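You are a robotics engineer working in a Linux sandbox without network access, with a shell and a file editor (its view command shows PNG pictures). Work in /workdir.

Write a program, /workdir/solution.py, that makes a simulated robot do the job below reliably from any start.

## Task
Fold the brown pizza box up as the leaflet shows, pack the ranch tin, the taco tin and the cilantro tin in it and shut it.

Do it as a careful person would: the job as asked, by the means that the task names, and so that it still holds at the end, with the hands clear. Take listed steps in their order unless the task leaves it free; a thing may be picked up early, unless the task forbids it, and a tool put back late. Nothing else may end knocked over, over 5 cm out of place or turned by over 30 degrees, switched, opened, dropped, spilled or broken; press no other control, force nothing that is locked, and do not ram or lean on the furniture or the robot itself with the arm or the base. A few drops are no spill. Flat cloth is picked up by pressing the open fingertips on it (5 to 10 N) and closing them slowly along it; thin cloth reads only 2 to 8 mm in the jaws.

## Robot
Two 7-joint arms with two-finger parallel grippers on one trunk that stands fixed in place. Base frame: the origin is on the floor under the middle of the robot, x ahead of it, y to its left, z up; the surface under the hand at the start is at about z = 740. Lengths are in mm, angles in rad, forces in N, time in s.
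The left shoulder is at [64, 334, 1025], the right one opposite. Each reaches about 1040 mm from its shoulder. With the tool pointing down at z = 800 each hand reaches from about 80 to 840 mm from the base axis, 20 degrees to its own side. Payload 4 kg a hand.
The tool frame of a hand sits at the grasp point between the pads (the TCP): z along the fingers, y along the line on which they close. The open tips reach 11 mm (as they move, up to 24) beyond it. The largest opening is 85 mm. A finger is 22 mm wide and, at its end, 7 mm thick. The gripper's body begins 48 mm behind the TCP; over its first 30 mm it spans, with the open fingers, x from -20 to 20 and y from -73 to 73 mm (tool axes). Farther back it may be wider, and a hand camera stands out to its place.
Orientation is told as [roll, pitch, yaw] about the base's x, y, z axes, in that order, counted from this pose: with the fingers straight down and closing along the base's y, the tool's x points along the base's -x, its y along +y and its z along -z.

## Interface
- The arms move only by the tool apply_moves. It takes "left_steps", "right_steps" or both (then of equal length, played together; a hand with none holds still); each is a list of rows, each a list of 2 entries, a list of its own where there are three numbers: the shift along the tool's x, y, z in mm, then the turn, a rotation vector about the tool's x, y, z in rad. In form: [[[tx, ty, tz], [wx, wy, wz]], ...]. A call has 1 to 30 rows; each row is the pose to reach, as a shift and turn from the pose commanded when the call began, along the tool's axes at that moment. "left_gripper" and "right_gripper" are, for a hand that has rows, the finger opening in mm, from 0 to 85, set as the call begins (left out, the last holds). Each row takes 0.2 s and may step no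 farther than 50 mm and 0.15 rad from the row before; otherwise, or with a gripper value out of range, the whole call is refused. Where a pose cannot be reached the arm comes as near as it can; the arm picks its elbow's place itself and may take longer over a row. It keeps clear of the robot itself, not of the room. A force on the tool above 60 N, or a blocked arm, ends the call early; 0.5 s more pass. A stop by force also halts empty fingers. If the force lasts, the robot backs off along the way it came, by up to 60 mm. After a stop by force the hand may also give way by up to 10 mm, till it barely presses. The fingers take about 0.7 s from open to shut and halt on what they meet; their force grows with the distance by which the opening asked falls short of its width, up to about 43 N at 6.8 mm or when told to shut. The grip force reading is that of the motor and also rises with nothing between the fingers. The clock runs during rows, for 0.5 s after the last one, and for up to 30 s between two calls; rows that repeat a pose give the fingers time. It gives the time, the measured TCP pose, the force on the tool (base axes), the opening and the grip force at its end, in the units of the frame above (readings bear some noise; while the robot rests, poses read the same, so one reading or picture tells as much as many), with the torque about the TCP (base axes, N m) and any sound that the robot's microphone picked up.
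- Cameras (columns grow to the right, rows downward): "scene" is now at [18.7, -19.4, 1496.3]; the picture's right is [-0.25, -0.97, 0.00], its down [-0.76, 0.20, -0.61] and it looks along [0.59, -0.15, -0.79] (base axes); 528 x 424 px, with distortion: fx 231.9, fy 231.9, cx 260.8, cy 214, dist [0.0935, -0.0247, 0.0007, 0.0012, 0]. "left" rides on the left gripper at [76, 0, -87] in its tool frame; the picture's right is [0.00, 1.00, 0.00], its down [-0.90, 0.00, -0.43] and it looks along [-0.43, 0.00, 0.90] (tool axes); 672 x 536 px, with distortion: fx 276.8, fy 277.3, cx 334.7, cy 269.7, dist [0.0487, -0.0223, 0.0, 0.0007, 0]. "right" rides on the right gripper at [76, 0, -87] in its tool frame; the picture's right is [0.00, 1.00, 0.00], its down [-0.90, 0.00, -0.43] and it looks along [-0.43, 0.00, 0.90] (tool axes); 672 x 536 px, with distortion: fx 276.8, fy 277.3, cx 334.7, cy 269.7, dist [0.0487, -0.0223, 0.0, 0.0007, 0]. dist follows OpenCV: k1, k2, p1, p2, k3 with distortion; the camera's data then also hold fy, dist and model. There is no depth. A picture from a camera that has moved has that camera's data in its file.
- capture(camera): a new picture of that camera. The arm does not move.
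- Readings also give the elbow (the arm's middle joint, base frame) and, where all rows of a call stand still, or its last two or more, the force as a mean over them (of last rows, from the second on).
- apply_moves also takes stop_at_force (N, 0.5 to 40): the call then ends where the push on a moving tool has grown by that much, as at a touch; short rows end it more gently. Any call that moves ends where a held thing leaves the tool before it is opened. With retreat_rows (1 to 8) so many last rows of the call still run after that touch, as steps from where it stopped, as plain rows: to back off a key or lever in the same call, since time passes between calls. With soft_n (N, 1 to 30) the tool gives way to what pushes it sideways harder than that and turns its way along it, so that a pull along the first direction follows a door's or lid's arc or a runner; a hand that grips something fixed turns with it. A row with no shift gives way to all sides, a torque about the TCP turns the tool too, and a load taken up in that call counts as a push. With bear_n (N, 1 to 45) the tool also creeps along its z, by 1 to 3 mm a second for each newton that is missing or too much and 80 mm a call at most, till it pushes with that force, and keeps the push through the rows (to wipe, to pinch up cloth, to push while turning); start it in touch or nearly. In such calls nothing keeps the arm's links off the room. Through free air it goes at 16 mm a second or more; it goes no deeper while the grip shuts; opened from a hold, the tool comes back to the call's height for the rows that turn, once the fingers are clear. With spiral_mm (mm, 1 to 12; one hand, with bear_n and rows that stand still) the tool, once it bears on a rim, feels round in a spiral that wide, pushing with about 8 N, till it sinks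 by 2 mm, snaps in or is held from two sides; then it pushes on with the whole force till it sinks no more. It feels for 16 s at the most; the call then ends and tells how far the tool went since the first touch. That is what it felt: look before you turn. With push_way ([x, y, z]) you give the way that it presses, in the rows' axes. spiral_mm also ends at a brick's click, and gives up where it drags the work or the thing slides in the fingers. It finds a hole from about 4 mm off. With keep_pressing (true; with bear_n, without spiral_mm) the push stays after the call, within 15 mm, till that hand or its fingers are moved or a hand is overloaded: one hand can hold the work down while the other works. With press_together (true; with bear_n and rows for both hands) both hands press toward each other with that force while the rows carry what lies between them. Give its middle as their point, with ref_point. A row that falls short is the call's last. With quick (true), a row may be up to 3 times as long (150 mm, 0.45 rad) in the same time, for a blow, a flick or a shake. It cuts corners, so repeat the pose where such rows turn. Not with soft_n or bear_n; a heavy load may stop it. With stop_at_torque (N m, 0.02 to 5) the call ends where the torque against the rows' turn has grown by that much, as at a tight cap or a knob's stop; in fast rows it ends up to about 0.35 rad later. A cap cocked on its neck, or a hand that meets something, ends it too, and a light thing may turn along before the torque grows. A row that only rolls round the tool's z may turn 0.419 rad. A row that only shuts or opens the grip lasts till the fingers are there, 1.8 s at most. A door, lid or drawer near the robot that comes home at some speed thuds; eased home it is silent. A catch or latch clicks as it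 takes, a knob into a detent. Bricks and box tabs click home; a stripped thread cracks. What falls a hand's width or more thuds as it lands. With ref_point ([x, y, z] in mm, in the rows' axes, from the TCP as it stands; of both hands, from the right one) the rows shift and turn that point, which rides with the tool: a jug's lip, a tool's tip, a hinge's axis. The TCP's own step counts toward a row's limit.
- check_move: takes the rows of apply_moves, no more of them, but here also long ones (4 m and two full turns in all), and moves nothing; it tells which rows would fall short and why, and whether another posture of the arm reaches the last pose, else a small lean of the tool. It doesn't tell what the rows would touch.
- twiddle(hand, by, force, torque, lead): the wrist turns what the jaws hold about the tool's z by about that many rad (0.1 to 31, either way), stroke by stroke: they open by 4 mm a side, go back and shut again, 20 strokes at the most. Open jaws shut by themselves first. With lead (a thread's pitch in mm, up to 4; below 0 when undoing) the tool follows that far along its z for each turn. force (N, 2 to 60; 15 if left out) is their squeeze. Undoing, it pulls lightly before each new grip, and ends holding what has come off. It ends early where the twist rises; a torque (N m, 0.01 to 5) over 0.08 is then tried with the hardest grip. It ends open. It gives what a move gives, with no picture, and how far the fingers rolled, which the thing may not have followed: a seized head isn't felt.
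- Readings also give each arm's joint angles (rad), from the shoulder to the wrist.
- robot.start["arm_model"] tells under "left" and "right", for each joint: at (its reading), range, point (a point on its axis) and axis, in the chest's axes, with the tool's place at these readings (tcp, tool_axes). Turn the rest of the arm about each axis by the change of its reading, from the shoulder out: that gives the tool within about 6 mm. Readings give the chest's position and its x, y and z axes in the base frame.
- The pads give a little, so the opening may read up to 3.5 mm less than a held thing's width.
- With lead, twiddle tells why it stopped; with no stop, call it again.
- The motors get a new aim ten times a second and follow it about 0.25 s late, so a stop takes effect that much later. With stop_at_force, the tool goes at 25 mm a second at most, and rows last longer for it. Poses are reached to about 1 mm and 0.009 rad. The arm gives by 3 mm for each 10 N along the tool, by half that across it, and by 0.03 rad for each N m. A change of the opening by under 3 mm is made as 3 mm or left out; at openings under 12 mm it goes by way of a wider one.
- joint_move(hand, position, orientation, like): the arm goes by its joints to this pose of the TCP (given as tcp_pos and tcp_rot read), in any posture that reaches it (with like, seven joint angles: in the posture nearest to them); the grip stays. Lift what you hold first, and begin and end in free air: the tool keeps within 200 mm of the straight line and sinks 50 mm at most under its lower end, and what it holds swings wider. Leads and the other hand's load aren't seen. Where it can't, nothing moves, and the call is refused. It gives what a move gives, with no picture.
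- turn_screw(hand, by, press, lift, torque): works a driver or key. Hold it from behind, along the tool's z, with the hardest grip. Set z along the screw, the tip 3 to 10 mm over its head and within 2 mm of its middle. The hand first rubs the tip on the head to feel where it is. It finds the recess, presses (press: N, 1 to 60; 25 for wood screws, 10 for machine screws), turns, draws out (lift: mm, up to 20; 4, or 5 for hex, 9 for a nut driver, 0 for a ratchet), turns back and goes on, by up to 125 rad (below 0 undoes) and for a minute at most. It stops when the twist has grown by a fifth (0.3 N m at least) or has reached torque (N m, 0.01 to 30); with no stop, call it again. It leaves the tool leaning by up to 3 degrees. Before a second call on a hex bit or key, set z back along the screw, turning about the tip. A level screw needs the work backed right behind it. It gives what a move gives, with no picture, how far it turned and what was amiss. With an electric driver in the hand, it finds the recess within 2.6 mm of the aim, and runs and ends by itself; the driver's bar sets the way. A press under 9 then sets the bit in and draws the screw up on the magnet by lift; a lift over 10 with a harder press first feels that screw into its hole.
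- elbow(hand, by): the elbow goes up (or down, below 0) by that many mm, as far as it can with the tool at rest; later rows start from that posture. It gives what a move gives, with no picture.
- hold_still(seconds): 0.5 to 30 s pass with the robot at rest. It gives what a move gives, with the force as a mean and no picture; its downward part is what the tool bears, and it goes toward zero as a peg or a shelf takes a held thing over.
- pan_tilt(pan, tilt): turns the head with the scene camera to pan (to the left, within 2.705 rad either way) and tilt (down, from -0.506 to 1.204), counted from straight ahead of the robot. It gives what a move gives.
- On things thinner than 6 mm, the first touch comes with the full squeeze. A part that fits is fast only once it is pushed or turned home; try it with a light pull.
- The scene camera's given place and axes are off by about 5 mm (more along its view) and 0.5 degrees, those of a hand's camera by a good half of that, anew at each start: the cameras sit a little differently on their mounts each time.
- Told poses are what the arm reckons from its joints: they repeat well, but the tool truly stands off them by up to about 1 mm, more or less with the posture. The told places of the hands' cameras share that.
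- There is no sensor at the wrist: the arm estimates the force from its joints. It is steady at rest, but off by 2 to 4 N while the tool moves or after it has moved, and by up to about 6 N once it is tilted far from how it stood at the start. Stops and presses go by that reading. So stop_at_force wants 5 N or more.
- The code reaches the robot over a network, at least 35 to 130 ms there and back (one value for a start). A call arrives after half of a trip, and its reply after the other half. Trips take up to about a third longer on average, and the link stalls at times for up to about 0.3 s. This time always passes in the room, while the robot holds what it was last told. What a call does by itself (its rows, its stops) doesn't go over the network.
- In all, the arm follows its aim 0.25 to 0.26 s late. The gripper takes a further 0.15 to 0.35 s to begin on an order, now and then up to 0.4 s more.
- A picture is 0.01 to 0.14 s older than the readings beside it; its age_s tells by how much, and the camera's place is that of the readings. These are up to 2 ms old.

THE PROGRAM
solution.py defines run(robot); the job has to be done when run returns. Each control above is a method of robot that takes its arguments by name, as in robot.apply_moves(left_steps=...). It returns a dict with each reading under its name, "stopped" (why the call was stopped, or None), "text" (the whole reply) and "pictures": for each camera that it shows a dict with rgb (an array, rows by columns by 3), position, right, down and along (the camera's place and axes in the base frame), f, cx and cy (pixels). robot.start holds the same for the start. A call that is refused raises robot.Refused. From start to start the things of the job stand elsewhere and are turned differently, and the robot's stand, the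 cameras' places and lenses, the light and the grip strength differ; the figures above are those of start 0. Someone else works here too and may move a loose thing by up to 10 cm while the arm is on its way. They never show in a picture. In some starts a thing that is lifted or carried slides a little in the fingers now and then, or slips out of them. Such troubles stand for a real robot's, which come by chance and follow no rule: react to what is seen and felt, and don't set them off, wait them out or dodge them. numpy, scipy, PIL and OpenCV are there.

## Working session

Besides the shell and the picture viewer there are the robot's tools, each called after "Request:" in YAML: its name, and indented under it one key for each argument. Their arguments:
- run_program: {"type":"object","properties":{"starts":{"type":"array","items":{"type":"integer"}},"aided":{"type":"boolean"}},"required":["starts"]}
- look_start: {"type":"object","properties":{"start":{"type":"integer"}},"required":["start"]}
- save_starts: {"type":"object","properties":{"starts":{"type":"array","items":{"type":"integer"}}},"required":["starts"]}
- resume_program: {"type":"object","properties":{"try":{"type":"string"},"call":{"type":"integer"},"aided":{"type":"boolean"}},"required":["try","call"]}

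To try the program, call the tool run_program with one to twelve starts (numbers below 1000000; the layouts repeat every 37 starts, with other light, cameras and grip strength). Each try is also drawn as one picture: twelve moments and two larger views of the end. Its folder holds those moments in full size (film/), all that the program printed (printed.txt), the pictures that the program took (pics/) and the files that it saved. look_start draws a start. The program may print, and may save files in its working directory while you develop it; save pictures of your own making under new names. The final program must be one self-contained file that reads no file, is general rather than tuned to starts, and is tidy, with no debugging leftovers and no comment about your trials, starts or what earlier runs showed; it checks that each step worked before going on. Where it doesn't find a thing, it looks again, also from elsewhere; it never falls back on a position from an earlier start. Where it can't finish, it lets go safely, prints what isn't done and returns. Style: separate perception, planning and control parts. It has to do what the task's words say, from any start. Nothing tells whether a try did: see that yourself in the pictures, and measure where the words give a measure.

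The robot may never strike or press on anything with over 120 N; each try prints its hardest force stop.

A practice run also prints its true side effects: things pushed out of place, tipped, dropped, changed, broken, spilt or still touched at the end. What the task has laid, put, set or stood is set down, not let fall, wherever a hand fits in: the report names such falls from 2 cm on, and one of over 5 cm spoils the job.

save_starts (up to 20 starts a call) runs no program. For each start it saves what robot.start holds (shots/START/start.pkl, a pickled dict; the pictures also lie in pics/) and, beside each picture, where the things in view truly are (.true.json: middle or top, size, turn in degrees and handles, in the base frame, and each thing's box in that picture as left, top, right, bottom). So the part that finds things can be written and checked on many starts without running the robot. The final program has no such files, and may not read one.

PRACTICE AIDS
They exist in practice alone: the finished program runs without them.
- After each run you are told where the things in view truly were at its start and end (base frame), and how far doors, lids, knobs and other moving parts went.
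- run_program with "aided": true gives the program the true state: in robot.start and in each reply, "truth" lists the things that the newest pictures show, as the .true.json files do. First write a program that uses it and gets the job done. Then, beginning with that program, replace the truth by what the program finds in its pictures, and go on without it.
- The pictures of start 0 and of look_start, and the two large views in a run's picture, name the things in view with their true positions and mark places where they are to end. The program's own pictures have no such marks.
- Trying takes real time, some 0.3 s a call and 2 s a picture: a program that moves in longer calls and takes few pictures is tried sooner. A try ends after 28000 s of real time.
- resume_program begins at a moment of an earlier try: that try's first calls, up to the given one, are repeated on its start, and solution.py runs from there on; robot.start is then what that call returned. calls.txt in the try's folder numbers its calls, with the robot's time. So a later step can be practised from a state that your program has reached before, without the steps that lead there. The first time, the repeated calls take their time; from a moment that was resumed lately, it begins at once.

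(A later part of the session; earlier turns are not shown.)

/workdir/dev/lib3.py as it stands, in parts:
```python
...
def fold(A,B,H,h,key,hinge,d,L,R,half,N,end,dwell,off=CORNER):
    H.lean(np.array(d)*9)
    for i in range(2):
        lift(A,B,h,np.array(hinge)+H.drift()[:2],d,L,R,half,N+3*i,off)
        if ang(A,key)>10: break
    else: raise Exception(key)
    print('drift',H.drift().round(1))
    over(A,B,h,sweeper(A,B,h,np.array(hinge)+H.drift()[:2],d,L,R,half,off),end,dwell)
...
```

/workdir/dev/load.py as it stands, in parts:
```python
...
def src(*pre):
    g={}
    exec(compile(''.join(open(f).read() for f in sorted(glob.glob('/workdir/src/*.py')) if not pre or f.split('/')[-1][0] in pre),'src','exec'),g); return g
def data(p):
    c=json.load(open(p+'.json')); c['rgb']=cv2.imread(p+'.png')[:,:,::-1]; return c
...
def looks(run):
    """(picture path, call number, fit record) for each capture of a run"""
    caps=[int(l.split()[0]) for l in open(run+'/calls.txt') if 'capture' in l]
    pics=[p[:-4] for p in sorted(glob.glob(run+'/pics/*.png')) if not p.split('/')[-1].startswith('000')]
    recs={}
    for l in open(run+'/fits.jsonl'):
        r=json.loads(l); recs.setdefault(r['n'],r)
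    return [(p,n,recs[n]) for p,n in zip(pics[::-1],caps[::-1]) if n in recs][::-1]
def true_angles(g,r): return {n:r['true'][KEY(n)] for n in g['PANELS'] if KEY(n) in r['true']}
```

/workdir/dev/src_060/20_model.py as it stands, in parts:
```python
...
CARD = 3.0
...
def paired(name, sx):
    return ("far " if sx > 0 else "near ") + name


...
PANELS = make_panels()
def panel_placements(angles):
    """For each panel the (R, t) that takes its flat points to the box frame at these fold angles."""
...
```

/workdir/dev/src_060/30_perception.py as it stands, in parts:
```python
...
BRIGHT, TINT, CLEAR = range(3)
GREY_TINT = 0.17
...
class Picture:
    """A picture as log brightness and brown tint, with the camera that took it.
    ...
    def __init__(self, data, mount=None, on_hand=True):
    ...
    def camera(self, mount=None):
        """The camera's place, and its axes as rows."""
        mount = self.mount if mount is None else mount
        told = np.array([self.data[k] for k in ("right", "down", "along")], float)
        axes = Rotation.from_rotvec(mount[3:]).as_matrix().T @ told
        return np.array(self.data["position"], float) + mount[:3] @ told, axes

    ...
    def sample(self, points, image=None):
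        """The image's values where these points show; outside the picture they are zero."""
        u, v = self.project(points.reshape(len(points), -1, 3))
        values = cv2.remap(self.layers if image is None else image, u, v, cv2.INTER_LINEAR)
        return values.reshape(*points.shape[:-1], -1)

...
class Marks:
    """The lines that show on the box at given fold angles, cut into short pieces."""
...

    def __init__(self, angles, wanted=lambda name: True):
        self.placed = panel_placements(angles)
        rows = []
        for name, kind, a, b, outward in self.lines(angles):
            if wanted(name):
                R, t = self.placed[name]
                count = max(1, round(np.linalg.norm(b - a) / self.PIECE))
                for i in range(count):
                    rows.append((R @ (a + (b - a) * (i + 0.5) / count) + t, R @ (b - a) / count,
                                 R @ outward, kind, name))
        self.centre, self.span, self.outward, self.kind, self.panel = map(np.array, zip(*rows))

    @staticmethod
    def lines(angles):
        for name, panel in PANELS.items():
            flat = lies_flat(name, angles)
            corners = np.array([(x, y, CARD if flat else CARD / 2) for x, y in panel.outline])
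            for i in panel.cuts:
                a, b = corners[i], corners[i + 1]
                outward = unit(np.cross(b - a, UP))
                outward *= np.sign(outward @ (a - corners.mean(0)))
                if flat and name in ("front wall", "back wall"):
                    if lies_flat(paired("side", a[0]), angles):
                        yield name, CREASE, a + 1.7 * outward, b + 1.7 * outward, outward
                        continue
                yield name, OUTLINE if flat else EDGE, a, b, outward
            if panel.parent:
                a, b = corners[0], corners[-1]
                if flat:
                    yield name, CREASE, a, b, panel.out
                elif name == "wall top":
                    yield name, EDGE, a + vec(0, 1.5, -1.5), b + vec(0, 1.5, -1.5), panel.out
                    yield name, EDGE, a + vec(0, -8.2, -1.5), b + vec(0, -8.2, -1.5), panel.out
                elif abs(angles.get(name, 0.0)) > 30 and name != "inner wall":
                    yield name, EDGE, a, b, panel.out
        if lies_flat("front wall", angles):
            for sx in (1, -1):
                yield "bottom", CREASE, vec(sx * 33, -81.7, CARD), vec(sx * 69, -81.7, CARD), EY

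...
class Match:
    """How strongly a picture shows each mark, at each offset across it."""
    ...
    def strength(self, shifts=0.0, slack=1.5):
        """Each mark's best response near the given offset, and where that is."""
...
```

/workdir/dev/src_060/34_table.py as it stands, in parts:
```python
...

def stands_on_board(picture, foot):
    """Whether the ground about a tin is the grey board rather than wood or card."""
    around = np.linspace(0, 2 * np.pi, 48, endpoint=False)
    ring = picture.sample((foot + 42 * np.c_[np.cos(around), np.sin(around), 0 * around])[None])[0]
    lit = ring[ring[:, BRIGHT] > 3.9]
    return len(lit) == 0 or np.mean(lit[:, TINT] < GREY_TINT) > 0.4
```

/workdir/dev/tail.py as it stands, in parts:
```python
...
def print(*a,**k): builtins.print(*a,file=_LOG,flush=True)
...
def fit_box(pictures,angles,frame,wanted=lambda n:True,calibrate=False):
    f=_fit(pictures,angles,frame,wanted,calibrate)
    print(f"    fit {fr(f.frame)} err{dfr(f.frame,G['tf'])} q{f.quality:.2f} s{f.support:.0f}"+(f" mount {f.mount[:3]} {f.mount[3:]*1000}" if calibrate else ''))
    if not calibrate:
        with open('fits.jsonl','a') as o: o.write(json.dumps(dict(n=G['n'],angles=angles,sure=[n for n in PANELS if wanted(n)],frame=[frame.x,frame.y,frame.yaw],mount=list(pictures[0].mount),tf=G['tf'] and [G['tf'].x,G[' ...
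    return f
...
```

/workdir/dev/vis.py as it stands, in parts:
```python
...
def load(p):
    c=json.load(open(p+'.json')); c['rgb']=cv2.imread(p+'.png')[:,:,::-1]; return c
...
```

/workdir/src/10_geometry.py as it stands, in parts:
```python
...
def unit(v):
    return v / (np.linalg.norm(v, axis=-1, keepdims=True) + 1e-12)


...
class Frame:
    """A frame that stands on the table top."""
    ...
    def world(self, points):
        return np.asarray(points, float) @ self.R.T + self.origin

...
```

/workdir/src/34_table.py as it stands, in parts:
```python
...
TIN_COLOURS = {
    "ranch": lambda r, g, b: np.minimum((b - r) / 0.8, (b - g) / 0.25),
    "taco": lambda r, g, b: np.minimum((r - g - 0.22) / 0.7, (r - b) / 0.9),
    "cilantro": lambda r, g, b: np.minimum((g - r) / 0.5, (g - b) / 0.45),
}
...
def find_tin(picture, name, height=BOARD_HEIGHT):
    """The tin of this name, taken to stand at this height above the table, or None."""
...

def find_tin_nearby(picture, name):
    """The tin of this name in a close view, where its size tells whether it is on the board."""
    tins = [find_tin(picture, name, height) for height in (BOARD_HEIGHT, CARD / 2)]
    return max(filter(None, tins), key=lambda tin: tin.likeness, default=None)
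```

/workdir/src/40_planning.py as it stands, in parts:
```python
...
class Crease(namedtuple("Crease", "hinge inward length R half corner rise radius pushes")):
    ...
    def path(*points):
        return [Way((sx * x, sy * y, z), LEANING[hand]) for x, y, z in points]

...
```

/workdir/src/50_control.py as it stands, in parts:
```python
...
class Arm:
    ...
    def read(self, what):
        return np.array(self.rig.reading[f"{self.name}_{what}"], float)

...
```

```bash
cd /workdir; cp -r src dev/src_066; cat > src/32_folds.py <<'E'
FLUTE_PITCH = 7.6


def flute_contrast(picture, frame, angles, name):
    """How strongly the flutes show along a panel's long cut edge, were it where these angles put it."""
    R, t = panel_placements(angles)[name]
    corners = np.array([(x, y, CARD / 2) for x, y in PANELS[name].outline])
    a, b = corners[np.abs(corners[:, 0]) == np.abs(corners[:, 0]).max()]
    along = np.arange(1, np.linalg.norm(b - a) - 1, FLUTE_PITCH / 8)
    values = picture.sample(frame.world((a + unit(b - a) * along[:, None]) @ R.T + t)[None])[0]
    window = np.convolve(np.ones(8), np.ones(24)) / 192
    wave = np.convolve(values[:, BRIGHT] * np.exp(2j * np.pi * along / FLUTE_PITCH), window, "valid")
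    return 2 * np.abs(wave) * (np.convolve(values[:, CLEAR], window, "valid") > 0.95)


def measure_by_flutes(picture, frame, angles, fold, candidates, panel=None):
    """The angle of a fold at which a panel's cut edge shows, or None if it does not face the camera."""
    contrast = [np.quantile(flute_contrast(picture, frame, {**angles, fold: angle}, panel or fold), 0.7)
                for angle in candidates]
    contrast = gaussian_filter1d(contrast, 0.7)
    if contrast.max() < max(0.06, 4 * np.median(contrast)):
        return None, contrast.max(), np.median(contrast)
    return float(candidates[contrast.argmax()]), contrast.max(), np.median(contrast)


def measure_by_lines(picture, frame, angles, fold, candidates):
    """The angle of a fold at which its panel's free edges show best."""
    scores = []
    for angle in candidates:
        marks = Marks({**angles, fold: angle}, lambda name: name == fold)
        match = Match(picture, marks, frame, reach=4)
        free = np.abs(marks.centre[:, 2] - marks.centre[:, 2].min()) > -1
        scores.append(match.strength(slack=2.5)[0][:-7].sum() )
    return np.array(scores)


E
cat > dev/p8.py <<'E'
import sys; sys.path.insert(0,'dev')
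from load import *
g=src('1','2','3'); globals().update(g)
for run in sys.argv[1:]:
    print(run)
    for i,(p,n,r) in enumerate(looks(run)):
        A=true_angles(g,r); uns=[k for k in PANELS if k not in r['sure'] and k.split()[-1] in('side','ear','wing')]
        if 'back wall' not in r['sure'] or not uns: continue
        if 'left' in p: uns=[k for k in uns if 'front' not in k]
        else: uns=[k for k in uns if 'back' not in k]
        pic=Picture(data(p),np.array(r['mount'])); B=dict(r['angles'])
        if B.get('back wall')==8: B['back wall']=1
        f=fit_box([pic],B,Frame(*r['frame']),lambda n:n in r['sure']); F=f.frame
        s=''
        for name in sorted(uns,key=lambda k:'side' not in k):
            a,c,m=measure_by_flutes(pic,F,B,name,np.arange(-60 if name.endswith(" ear") else 30, 126, 1.0))
            if a is not None: B[name]=a
            if 'wing' in name or (a is None)!=(abs(A.get(name,0))<5) or (a is not None and c<.1): s+=f" | {''.join(w[0] for w in name.split())} {A.get(name,0):.0f}>{a and int(a)} {100*c:.0f}/{100*m:.0f}"
        if 'far wing' in uns: s+=f" fit {f.quality:.2f} {f.support:.0f} {np.array([F.x,F.y,F.yaw])-r['tf']} flap {A.get('flap',0):.0f} "+' '.join('%.0f'%v for v in measure_by_lines(pic,F,B,'flap',np.arange(0,111,5)))
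        if s: print(i,s)
E
time python3 dev/p8.py runs/066_start{0,2,24,32,36} runs/065_start{8,16}
```

```text
runs/066_start0
10  | fs 91>None 2/0
14  | fs 81>None 3/0
18  | fw 0>None 1/1 | nw 0>None 2/1 fit 0.70 31 [-0.35  0.64 -0.08] flap 1 5 6 2 2 2 2 1 3 3 3 3 3 3 2 1 1 2 2 1 1 2 1 2
19  | fw 97>93 53/0 | nw 96>93 53/1 fit 0.73 31 [-0.07  0.5   0.04] flap 63 0 0 0 0 1 1 1 2 2 2 3 3 6 6 4 2 3 4 4 2 4 4 3
runs/066_start2
10  | fs 91>90 8/1
11  | ns 90>None 6/1
13  | ns 74>None 2/1
14  | fs 82>84 9/1 | ns 74>None 4/1 | nfe -31>-34 8/1
18  | fw 0>None 2/1 | nw 0>None 2/1 fit 0.82 32 [ 0.66  1.45 -0.1 ] flap 1 2 2 2 2 2 2 2 3 3 2 2 2 2 2 1 1 2 2 1 1 1 1 1
19  | fw 96>95 71/1 | nw 97>93 41/0 fit 0.82 32 [0.54 1.61 0.04] flap 63 0 0 0 1 1 1 1 2 2 2 2 2 4 6 4 2 3 5 4 2 3 3 3
runs/066_start24
8  | fs 0>109 7/1 | ffe 0>46 22/2
17  | fw 0>None 2/1 | nw 0>None 1/1 fit 0.75 29 [-1.39  0.6   0.02] flap 1 2 2 2 2 2 2 1 3 3 3 3 3 3 2 1 1 2 2 1 1 2 1 2
18  | fw 97>96 50/1 | nw 97>95 54/0 fit 0.74 29 [-1.73 -0.22  0.22] flap 63 1 1 1 1 1 1 1 2 3 3 3 4 7 6 2 2 3 5 4 2 4 4 4
runs/066_start32
12  | nbe -29>None 5/1
13  | ns 74>None 2/0
14  | ns 74>71 7/1 | nfe -29>None 3/1
18  | fw 0>None 2/1 | nw 0>None 2/1 fit 0.74 29 [0.27 2.45 0.17] flap 1 2 2 1 1 1 1 2 4 4 3 4 3 3 2 1 1 2 2 1 1 1 1 1
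19  | fw 96>95 46/1 | nw 97>95 50/0 fit 0.71 24 [0.22 2.01 0.26] flap 63 0 0 1 1 1 1 1 3 3 3 3 4 6 6 4 2 3 4 4 2 3 3 3
runs/066_start36
11  | nbe -28>None 4/1
12  | ns 75>None 2/0 | nbe 96>121 9/0
13  | ns 75>73 9/1
17  | fw 0>None 1/1 | nw 0>None 2/1 fit 0.72 25 [-0.06  1.35 -0.13] flap 1 6 6 2 2 2 1 1 3 3 3 3 3 3 2 1 2 2 2 1 1 1 1 1
18  | fw 96>95 31/1 | nw 97>95 34/0 fit 0.71 25 [-0.13  0.34  0.21] flap 64 0 0 1 1 1 1 1 2 2 2 3 3 6 5 4 2 3 4 3 2 3 3 3
runs/065_start8
28  | fw 0>None 2/1 | nw 0>None 2/1 fit 0.75 31 [1.9  0.7  0.02] flap 1 4 4 2 1 1 1 1 3 3 3 3 3 3 1 1 2 2 2 1 1 2 1 2
29  | fw 97>96 53/1 | nw 97>94 58/1 fit 0.73 30 [ 1.36  0.72 -0.28] flap 61 0 0 1 1 1 1 1 3 3 3 3 5 8 4 4 2 4 5 3 2 4 4 4
runs/065_start16
16  | ns 89>88 9/1
17  | nbe -27>None 5/1
18  | ns 75>None 3/0
19  | fs 82>83 9/1 | ns 75>73 8/2
real	0m21.038s
user	0m26.565s
sys	0m0.238s
```

```bash
cd /workdir; cat > src/32_folds.py <<'E'
FLUTE_PITCH = 7.6


def flute_contrast(picture, frame, angles, name):
    """How strongly the flutes show along a panel's long cut edge, were it where these angles put it."""
    R, t = panel_placements(angles)[name]
    corners = np.array([(x, y, CARD / 2) for x, y in PANELS[name].outline])
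    a, b = corners[np.abs(corners[:, 0]) == np.abs(corners[:, 0]).max()]
    along = np.arange(1, np.linalg.norm(b - a) - 1, FLUTE_PITCH / 8)
    bright = picture.sample(frame.world((a + unit(b - a) * along[:, None]) @ R.T + t)[None])[0, :, BRIGHT]
    window = np.convolve(np.ones(8), np.ones(24)) / 96
    return np.median(np.abs(np.convolve(bright * np.exp(2j * np.pi * along / FLUTE_PITCH), window, "valid")))


def measure_by_flutes(picture, frame, angles, fold, panel):
    """The angle of a fold at which a panel's cut edge shows; 0 if that edge faces the camera at none."""
    candidates = np.arange(-60 if fold.endswith(" ear") else 10, 126, 1.0)
    contrast = [flute_contrast(picture, frame, {**angles, fold: angle}, panel) for angle in candidates]
    contrast = gaussian_filter1d(contrast, 0.7)
    return float(candidates[contrast.argmax()]) if contrast.max() > max(0.04, 4 * np.median(contrast)) else 0.0


def measure_by_outline(picture, frame, angles, fold):
    """The angle of a fold at which its panel's free edges show; 0 unless clearly better than lying flat."""
    def strength(angle):
        marks = Marks({**angles, fold: angle}, lambda name: name == fold, hinges=False)
        return Match(picture, marks, frame, reach=4).strength(slack=2.5)[0].mean()

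    best = max(range(40, 81, 2), key=strength)
    return float(best) if strength(best) > max(strength(0), strength(5)) + 0.25 else 0.0


def measure_fold(picture, frame, angles, fold):
    """The flap's cut edge runs with the flutes and shows none; the back wall is told by the wings."""
    if fold == "flap":
        return measure_by_outline(picture, frame, angles, fold)
    panels = [paired("wing", sx) for sx in (1, -1)] if fold == "back wall" else [fold]
    return max(measure_by_flutes(picture, frame, angles, fold, panel) for panel in panels)


E
python3 - <<'E'
import re
p='/workdir/src/30_perception.py'; s=open(p).read()
s=s.replace('''    def __init__(self, angles, wanted=lambda name: True):
        self.placed = panel_placements(angles)
        rows = []
        for name, kind, a, b, outward in self.lines(angles):''','''    def __init__(self, angles, wanted=lambda name: True, hinges=True):
        self.placed = panel_placements(angles)
        rows = []
        for name, kind, a, b, outward in self.lines(angles, hinges):''')
s=s.replace("    def lines(angles):","    def lines(angles, hinges):").replace("            if panel.parent:\n                a, b = corners[0]","            if panel.parent and hinges:\n                a, b = corners[0]")
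open(p,'w').write(s)

p='/workdir/src/34_table.py'; s=open(p).read()
i=s.index('def find_tin_nearby')
s=s[:i]+'''def stands_on_board(picture, foot):
    """Whether the ground about a tin is the grey board rather than wood or card."""
    around = np.linspace(0, 2 * np.pi, 48, endpoint=False)
    ring = picture.sample((foot + 42 * np.c_[np.cos(around), np.sin(around), 0 * around])[None])[0]
    lit = ring[ring[:, BRIGHT] > 3.9]
    return len(lit) == 0 or np.mean(lit[:, TINT] < GREY_TINT) > 0.4


def find_standing_tin(picture, name):
    """The tin of this name, on the board or off it, or None."""
    tin = find_tin(picture, name)
    return tin if tin is None or stands_on_board(picture, tin.foot) else find_tin(picture, name, CARD / 2)


'''
open(p,'w').write(s)
E
cat > dev/p8.py <<'E'
import sys; sys.path.insert(0,'dev')
from load import *
g=src('1','2','3'); globals().update(g)
for run in sys.argv[1:]:
    print(run)
    for i,(p,n,r) in enumerate(looks(run)):
        A=true_angles(g,r); uns=[k for k in PANELS if k not in r['sure'] and k.split()[-1] in('side','ear','wing','flap')]
        if 'back wall' not in r['sure'] or not uns: continue
        if 'left' in p: uns=[k for k in uns if 'front' not in k]
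        else: uns=[k for k in uns if 'back' not in k]
        pic=Picture(data(p),np.array(r['mount'])); B=dict(r['angles'])
        if B.get('back wall')==8: B['back wall']=1
        f=fit_box([pic],B,Frame(*r['frame']),lambda n:n in r['sure']); F=f.frame
        s=''
        for name in sorted(uns,key=lambda k:'side' not in k):
            a=measure_fold(pic,F,B,name); B[name]=a
            if name=='flap' or abs(a-A.get(name,0))>7: s+=f" | {name} {A.get(name,0):.0f}>{a:.0f}"
        if s: print(i,s)
E
time python3 dev/p8.py runs/066_start{0,2,24,32,36} runs/065_start{8,16}
cat > dev/p9.py <<'E'
import sys; sys.path.insert(0,'dev')
from load import *
g=src('1','2','3'); globals().update(g)
for run in sys.argv[1:]:
    caps=[int(l.split()[0]) for l in open(run+'/calls.txt') if 'capture' in l]
    pics=[p[:-4] for p in sorted(glob.glob(run+'/pics/*.png')) if not p.split('/')[-1].startswith('000')]
    st=json.load(open(glob.glob(run+'/state_11_*')[0])); s=''
    for p,n in zip(pics[::-1],caps[::-1]):
        if n>st['n'] and 'right' in p:
            pic=Picture(data(p),np.array(st['arms']['right'][2]))
            for name in TIN_COLOURS:
                t=find_tin(pic,name)
                if t and t.likeness>.7:
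                    around = np.linspace(0, 2 * np.pi, 48, endpoint=False)
                    ring = pic.sample((t.foot + 42 * np.c_[np.cos(around), np.sin(around), 0 * around])[None])[0]
                    lit = ring[ring[:, BRIGHT] > 3.9]
                    s+=f" {'B' if t.foot[1]<-200 else 'x'}{np.mean(lit[:, TINT] < GREY_TINT):.2f}"
    print(run,s)
E
python3 dev/p9.py runs/066_start*
```

```text
runs/066_start0
9  | near front ear 0>9
18  | flap 1>0
19  | flap 63>62
runs/066_start2
11  | near side 90>0 | near front ear -31>28
14  | near side 74>0 | near front ear -31>93
15  | near front ear 94>87
18  | flap 1>0
19  | flap 63>64
runs/066_start24
17  | flap 1>0
18  | flap 63>64
runs/066_start32
18  | flap 1>0 | near wing 0>21
19  | flap 63>64
runs/066_start36
17  | flap 1>0 | near wing 0>10
18  | flap 64>64
runs/065_start8
22  | far back ear 97>83
28  | flap 1>0
29  | flap 61>60
runs/065_start16
runs/066_start0  x0.00 x0.08 x0.00 x1.00 x0.00 x0.00 x0.20 x0.00 x0.00 x0.07 x0.00 x0.00 x0.12 x0.60 B1.00 B1.00 x0.00 x0.02 B1.00 x0.33 B1.00 B1.00 B1.00 B1.00 x0.00 B0.76 B1.00 B0.80 B0.98 B1.00 B0.85 B1.00
runs/066_start13  x0.00 x0.19 x0.00 x0.00 x0.07 x0.00 x0.00 x0.13 B1.00 B1.00 x0.00 x0.02 x0.33 B1.00 B0.90 B1.00 B1.00 B1.00 x0.04 B1.00 B0.79 B1.00 B1.00 B0.85 B1.00
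runs/066_start2  x0.00 x0.00 x0.00 x0.14 x0.00 x0.00 x0.16 x0.00 x0.14 x0.09 x0.00 x0.40 B1.00 x0.00 B1.00 x0.00 x0.00 B1.00 x0.23 B0.81 x0.25 B0.88 B1.00 B1.00 B1.00 x0.00 B0.77 B1.00 B1.00 B1.00 B0.85 B1.00 B1.00
runs/066_start24  x0.00 x0.15 x0.00 x0.00 x0.08 x0.00 x0.00 x0.12 x0.63 B1.00 B1.00 x0.00 x0.09 B1.00 x0.21 B0.90 B1.00 B1.00 B1.00 x0.00 B0.77 B0.83 B1.00 B0.90 B1.00 B0.85 B1.00
runs/066_start32  x0.00 x0.14 xnan x1.00 xnan x0.00 x0.31 x0.00 x0.15 x0.00 x0.08 B1.00 B1.00 B1.00 x0.00 x0.10 x0.35 B0.83 B1.00 B0.83 x0.00 x0.64 B1.00 B0.79 B1.00 B1.00 B0.83
runs/066_start36  x0.00 x0.27 x0.00 x0.00 x0.11 x0.00 x0.00 x0.16 B1.00 B1.00 x0.00 x0.13 B1.00 x0.15 B1.00 B1.00 B1.00 B1.00 x0.00 B0.75 B0.74 x0.55 B1.00 B0.88 B1.00 B0.85 B1.00
real	0m23.868s
user	0m28.783s
sys	0m0.201s
numpy/_core/fromnumeric.py:3860: RuntimeWarning: Mean of empty slice.
  return _methods._mean(a, axis=axis, dtype=dtype,
numpy/_core/_methods.py:144: RuntimeWarning: invalid value encountered in scalar divide
  ret = ret.dtype.type(ret / rcount)
```

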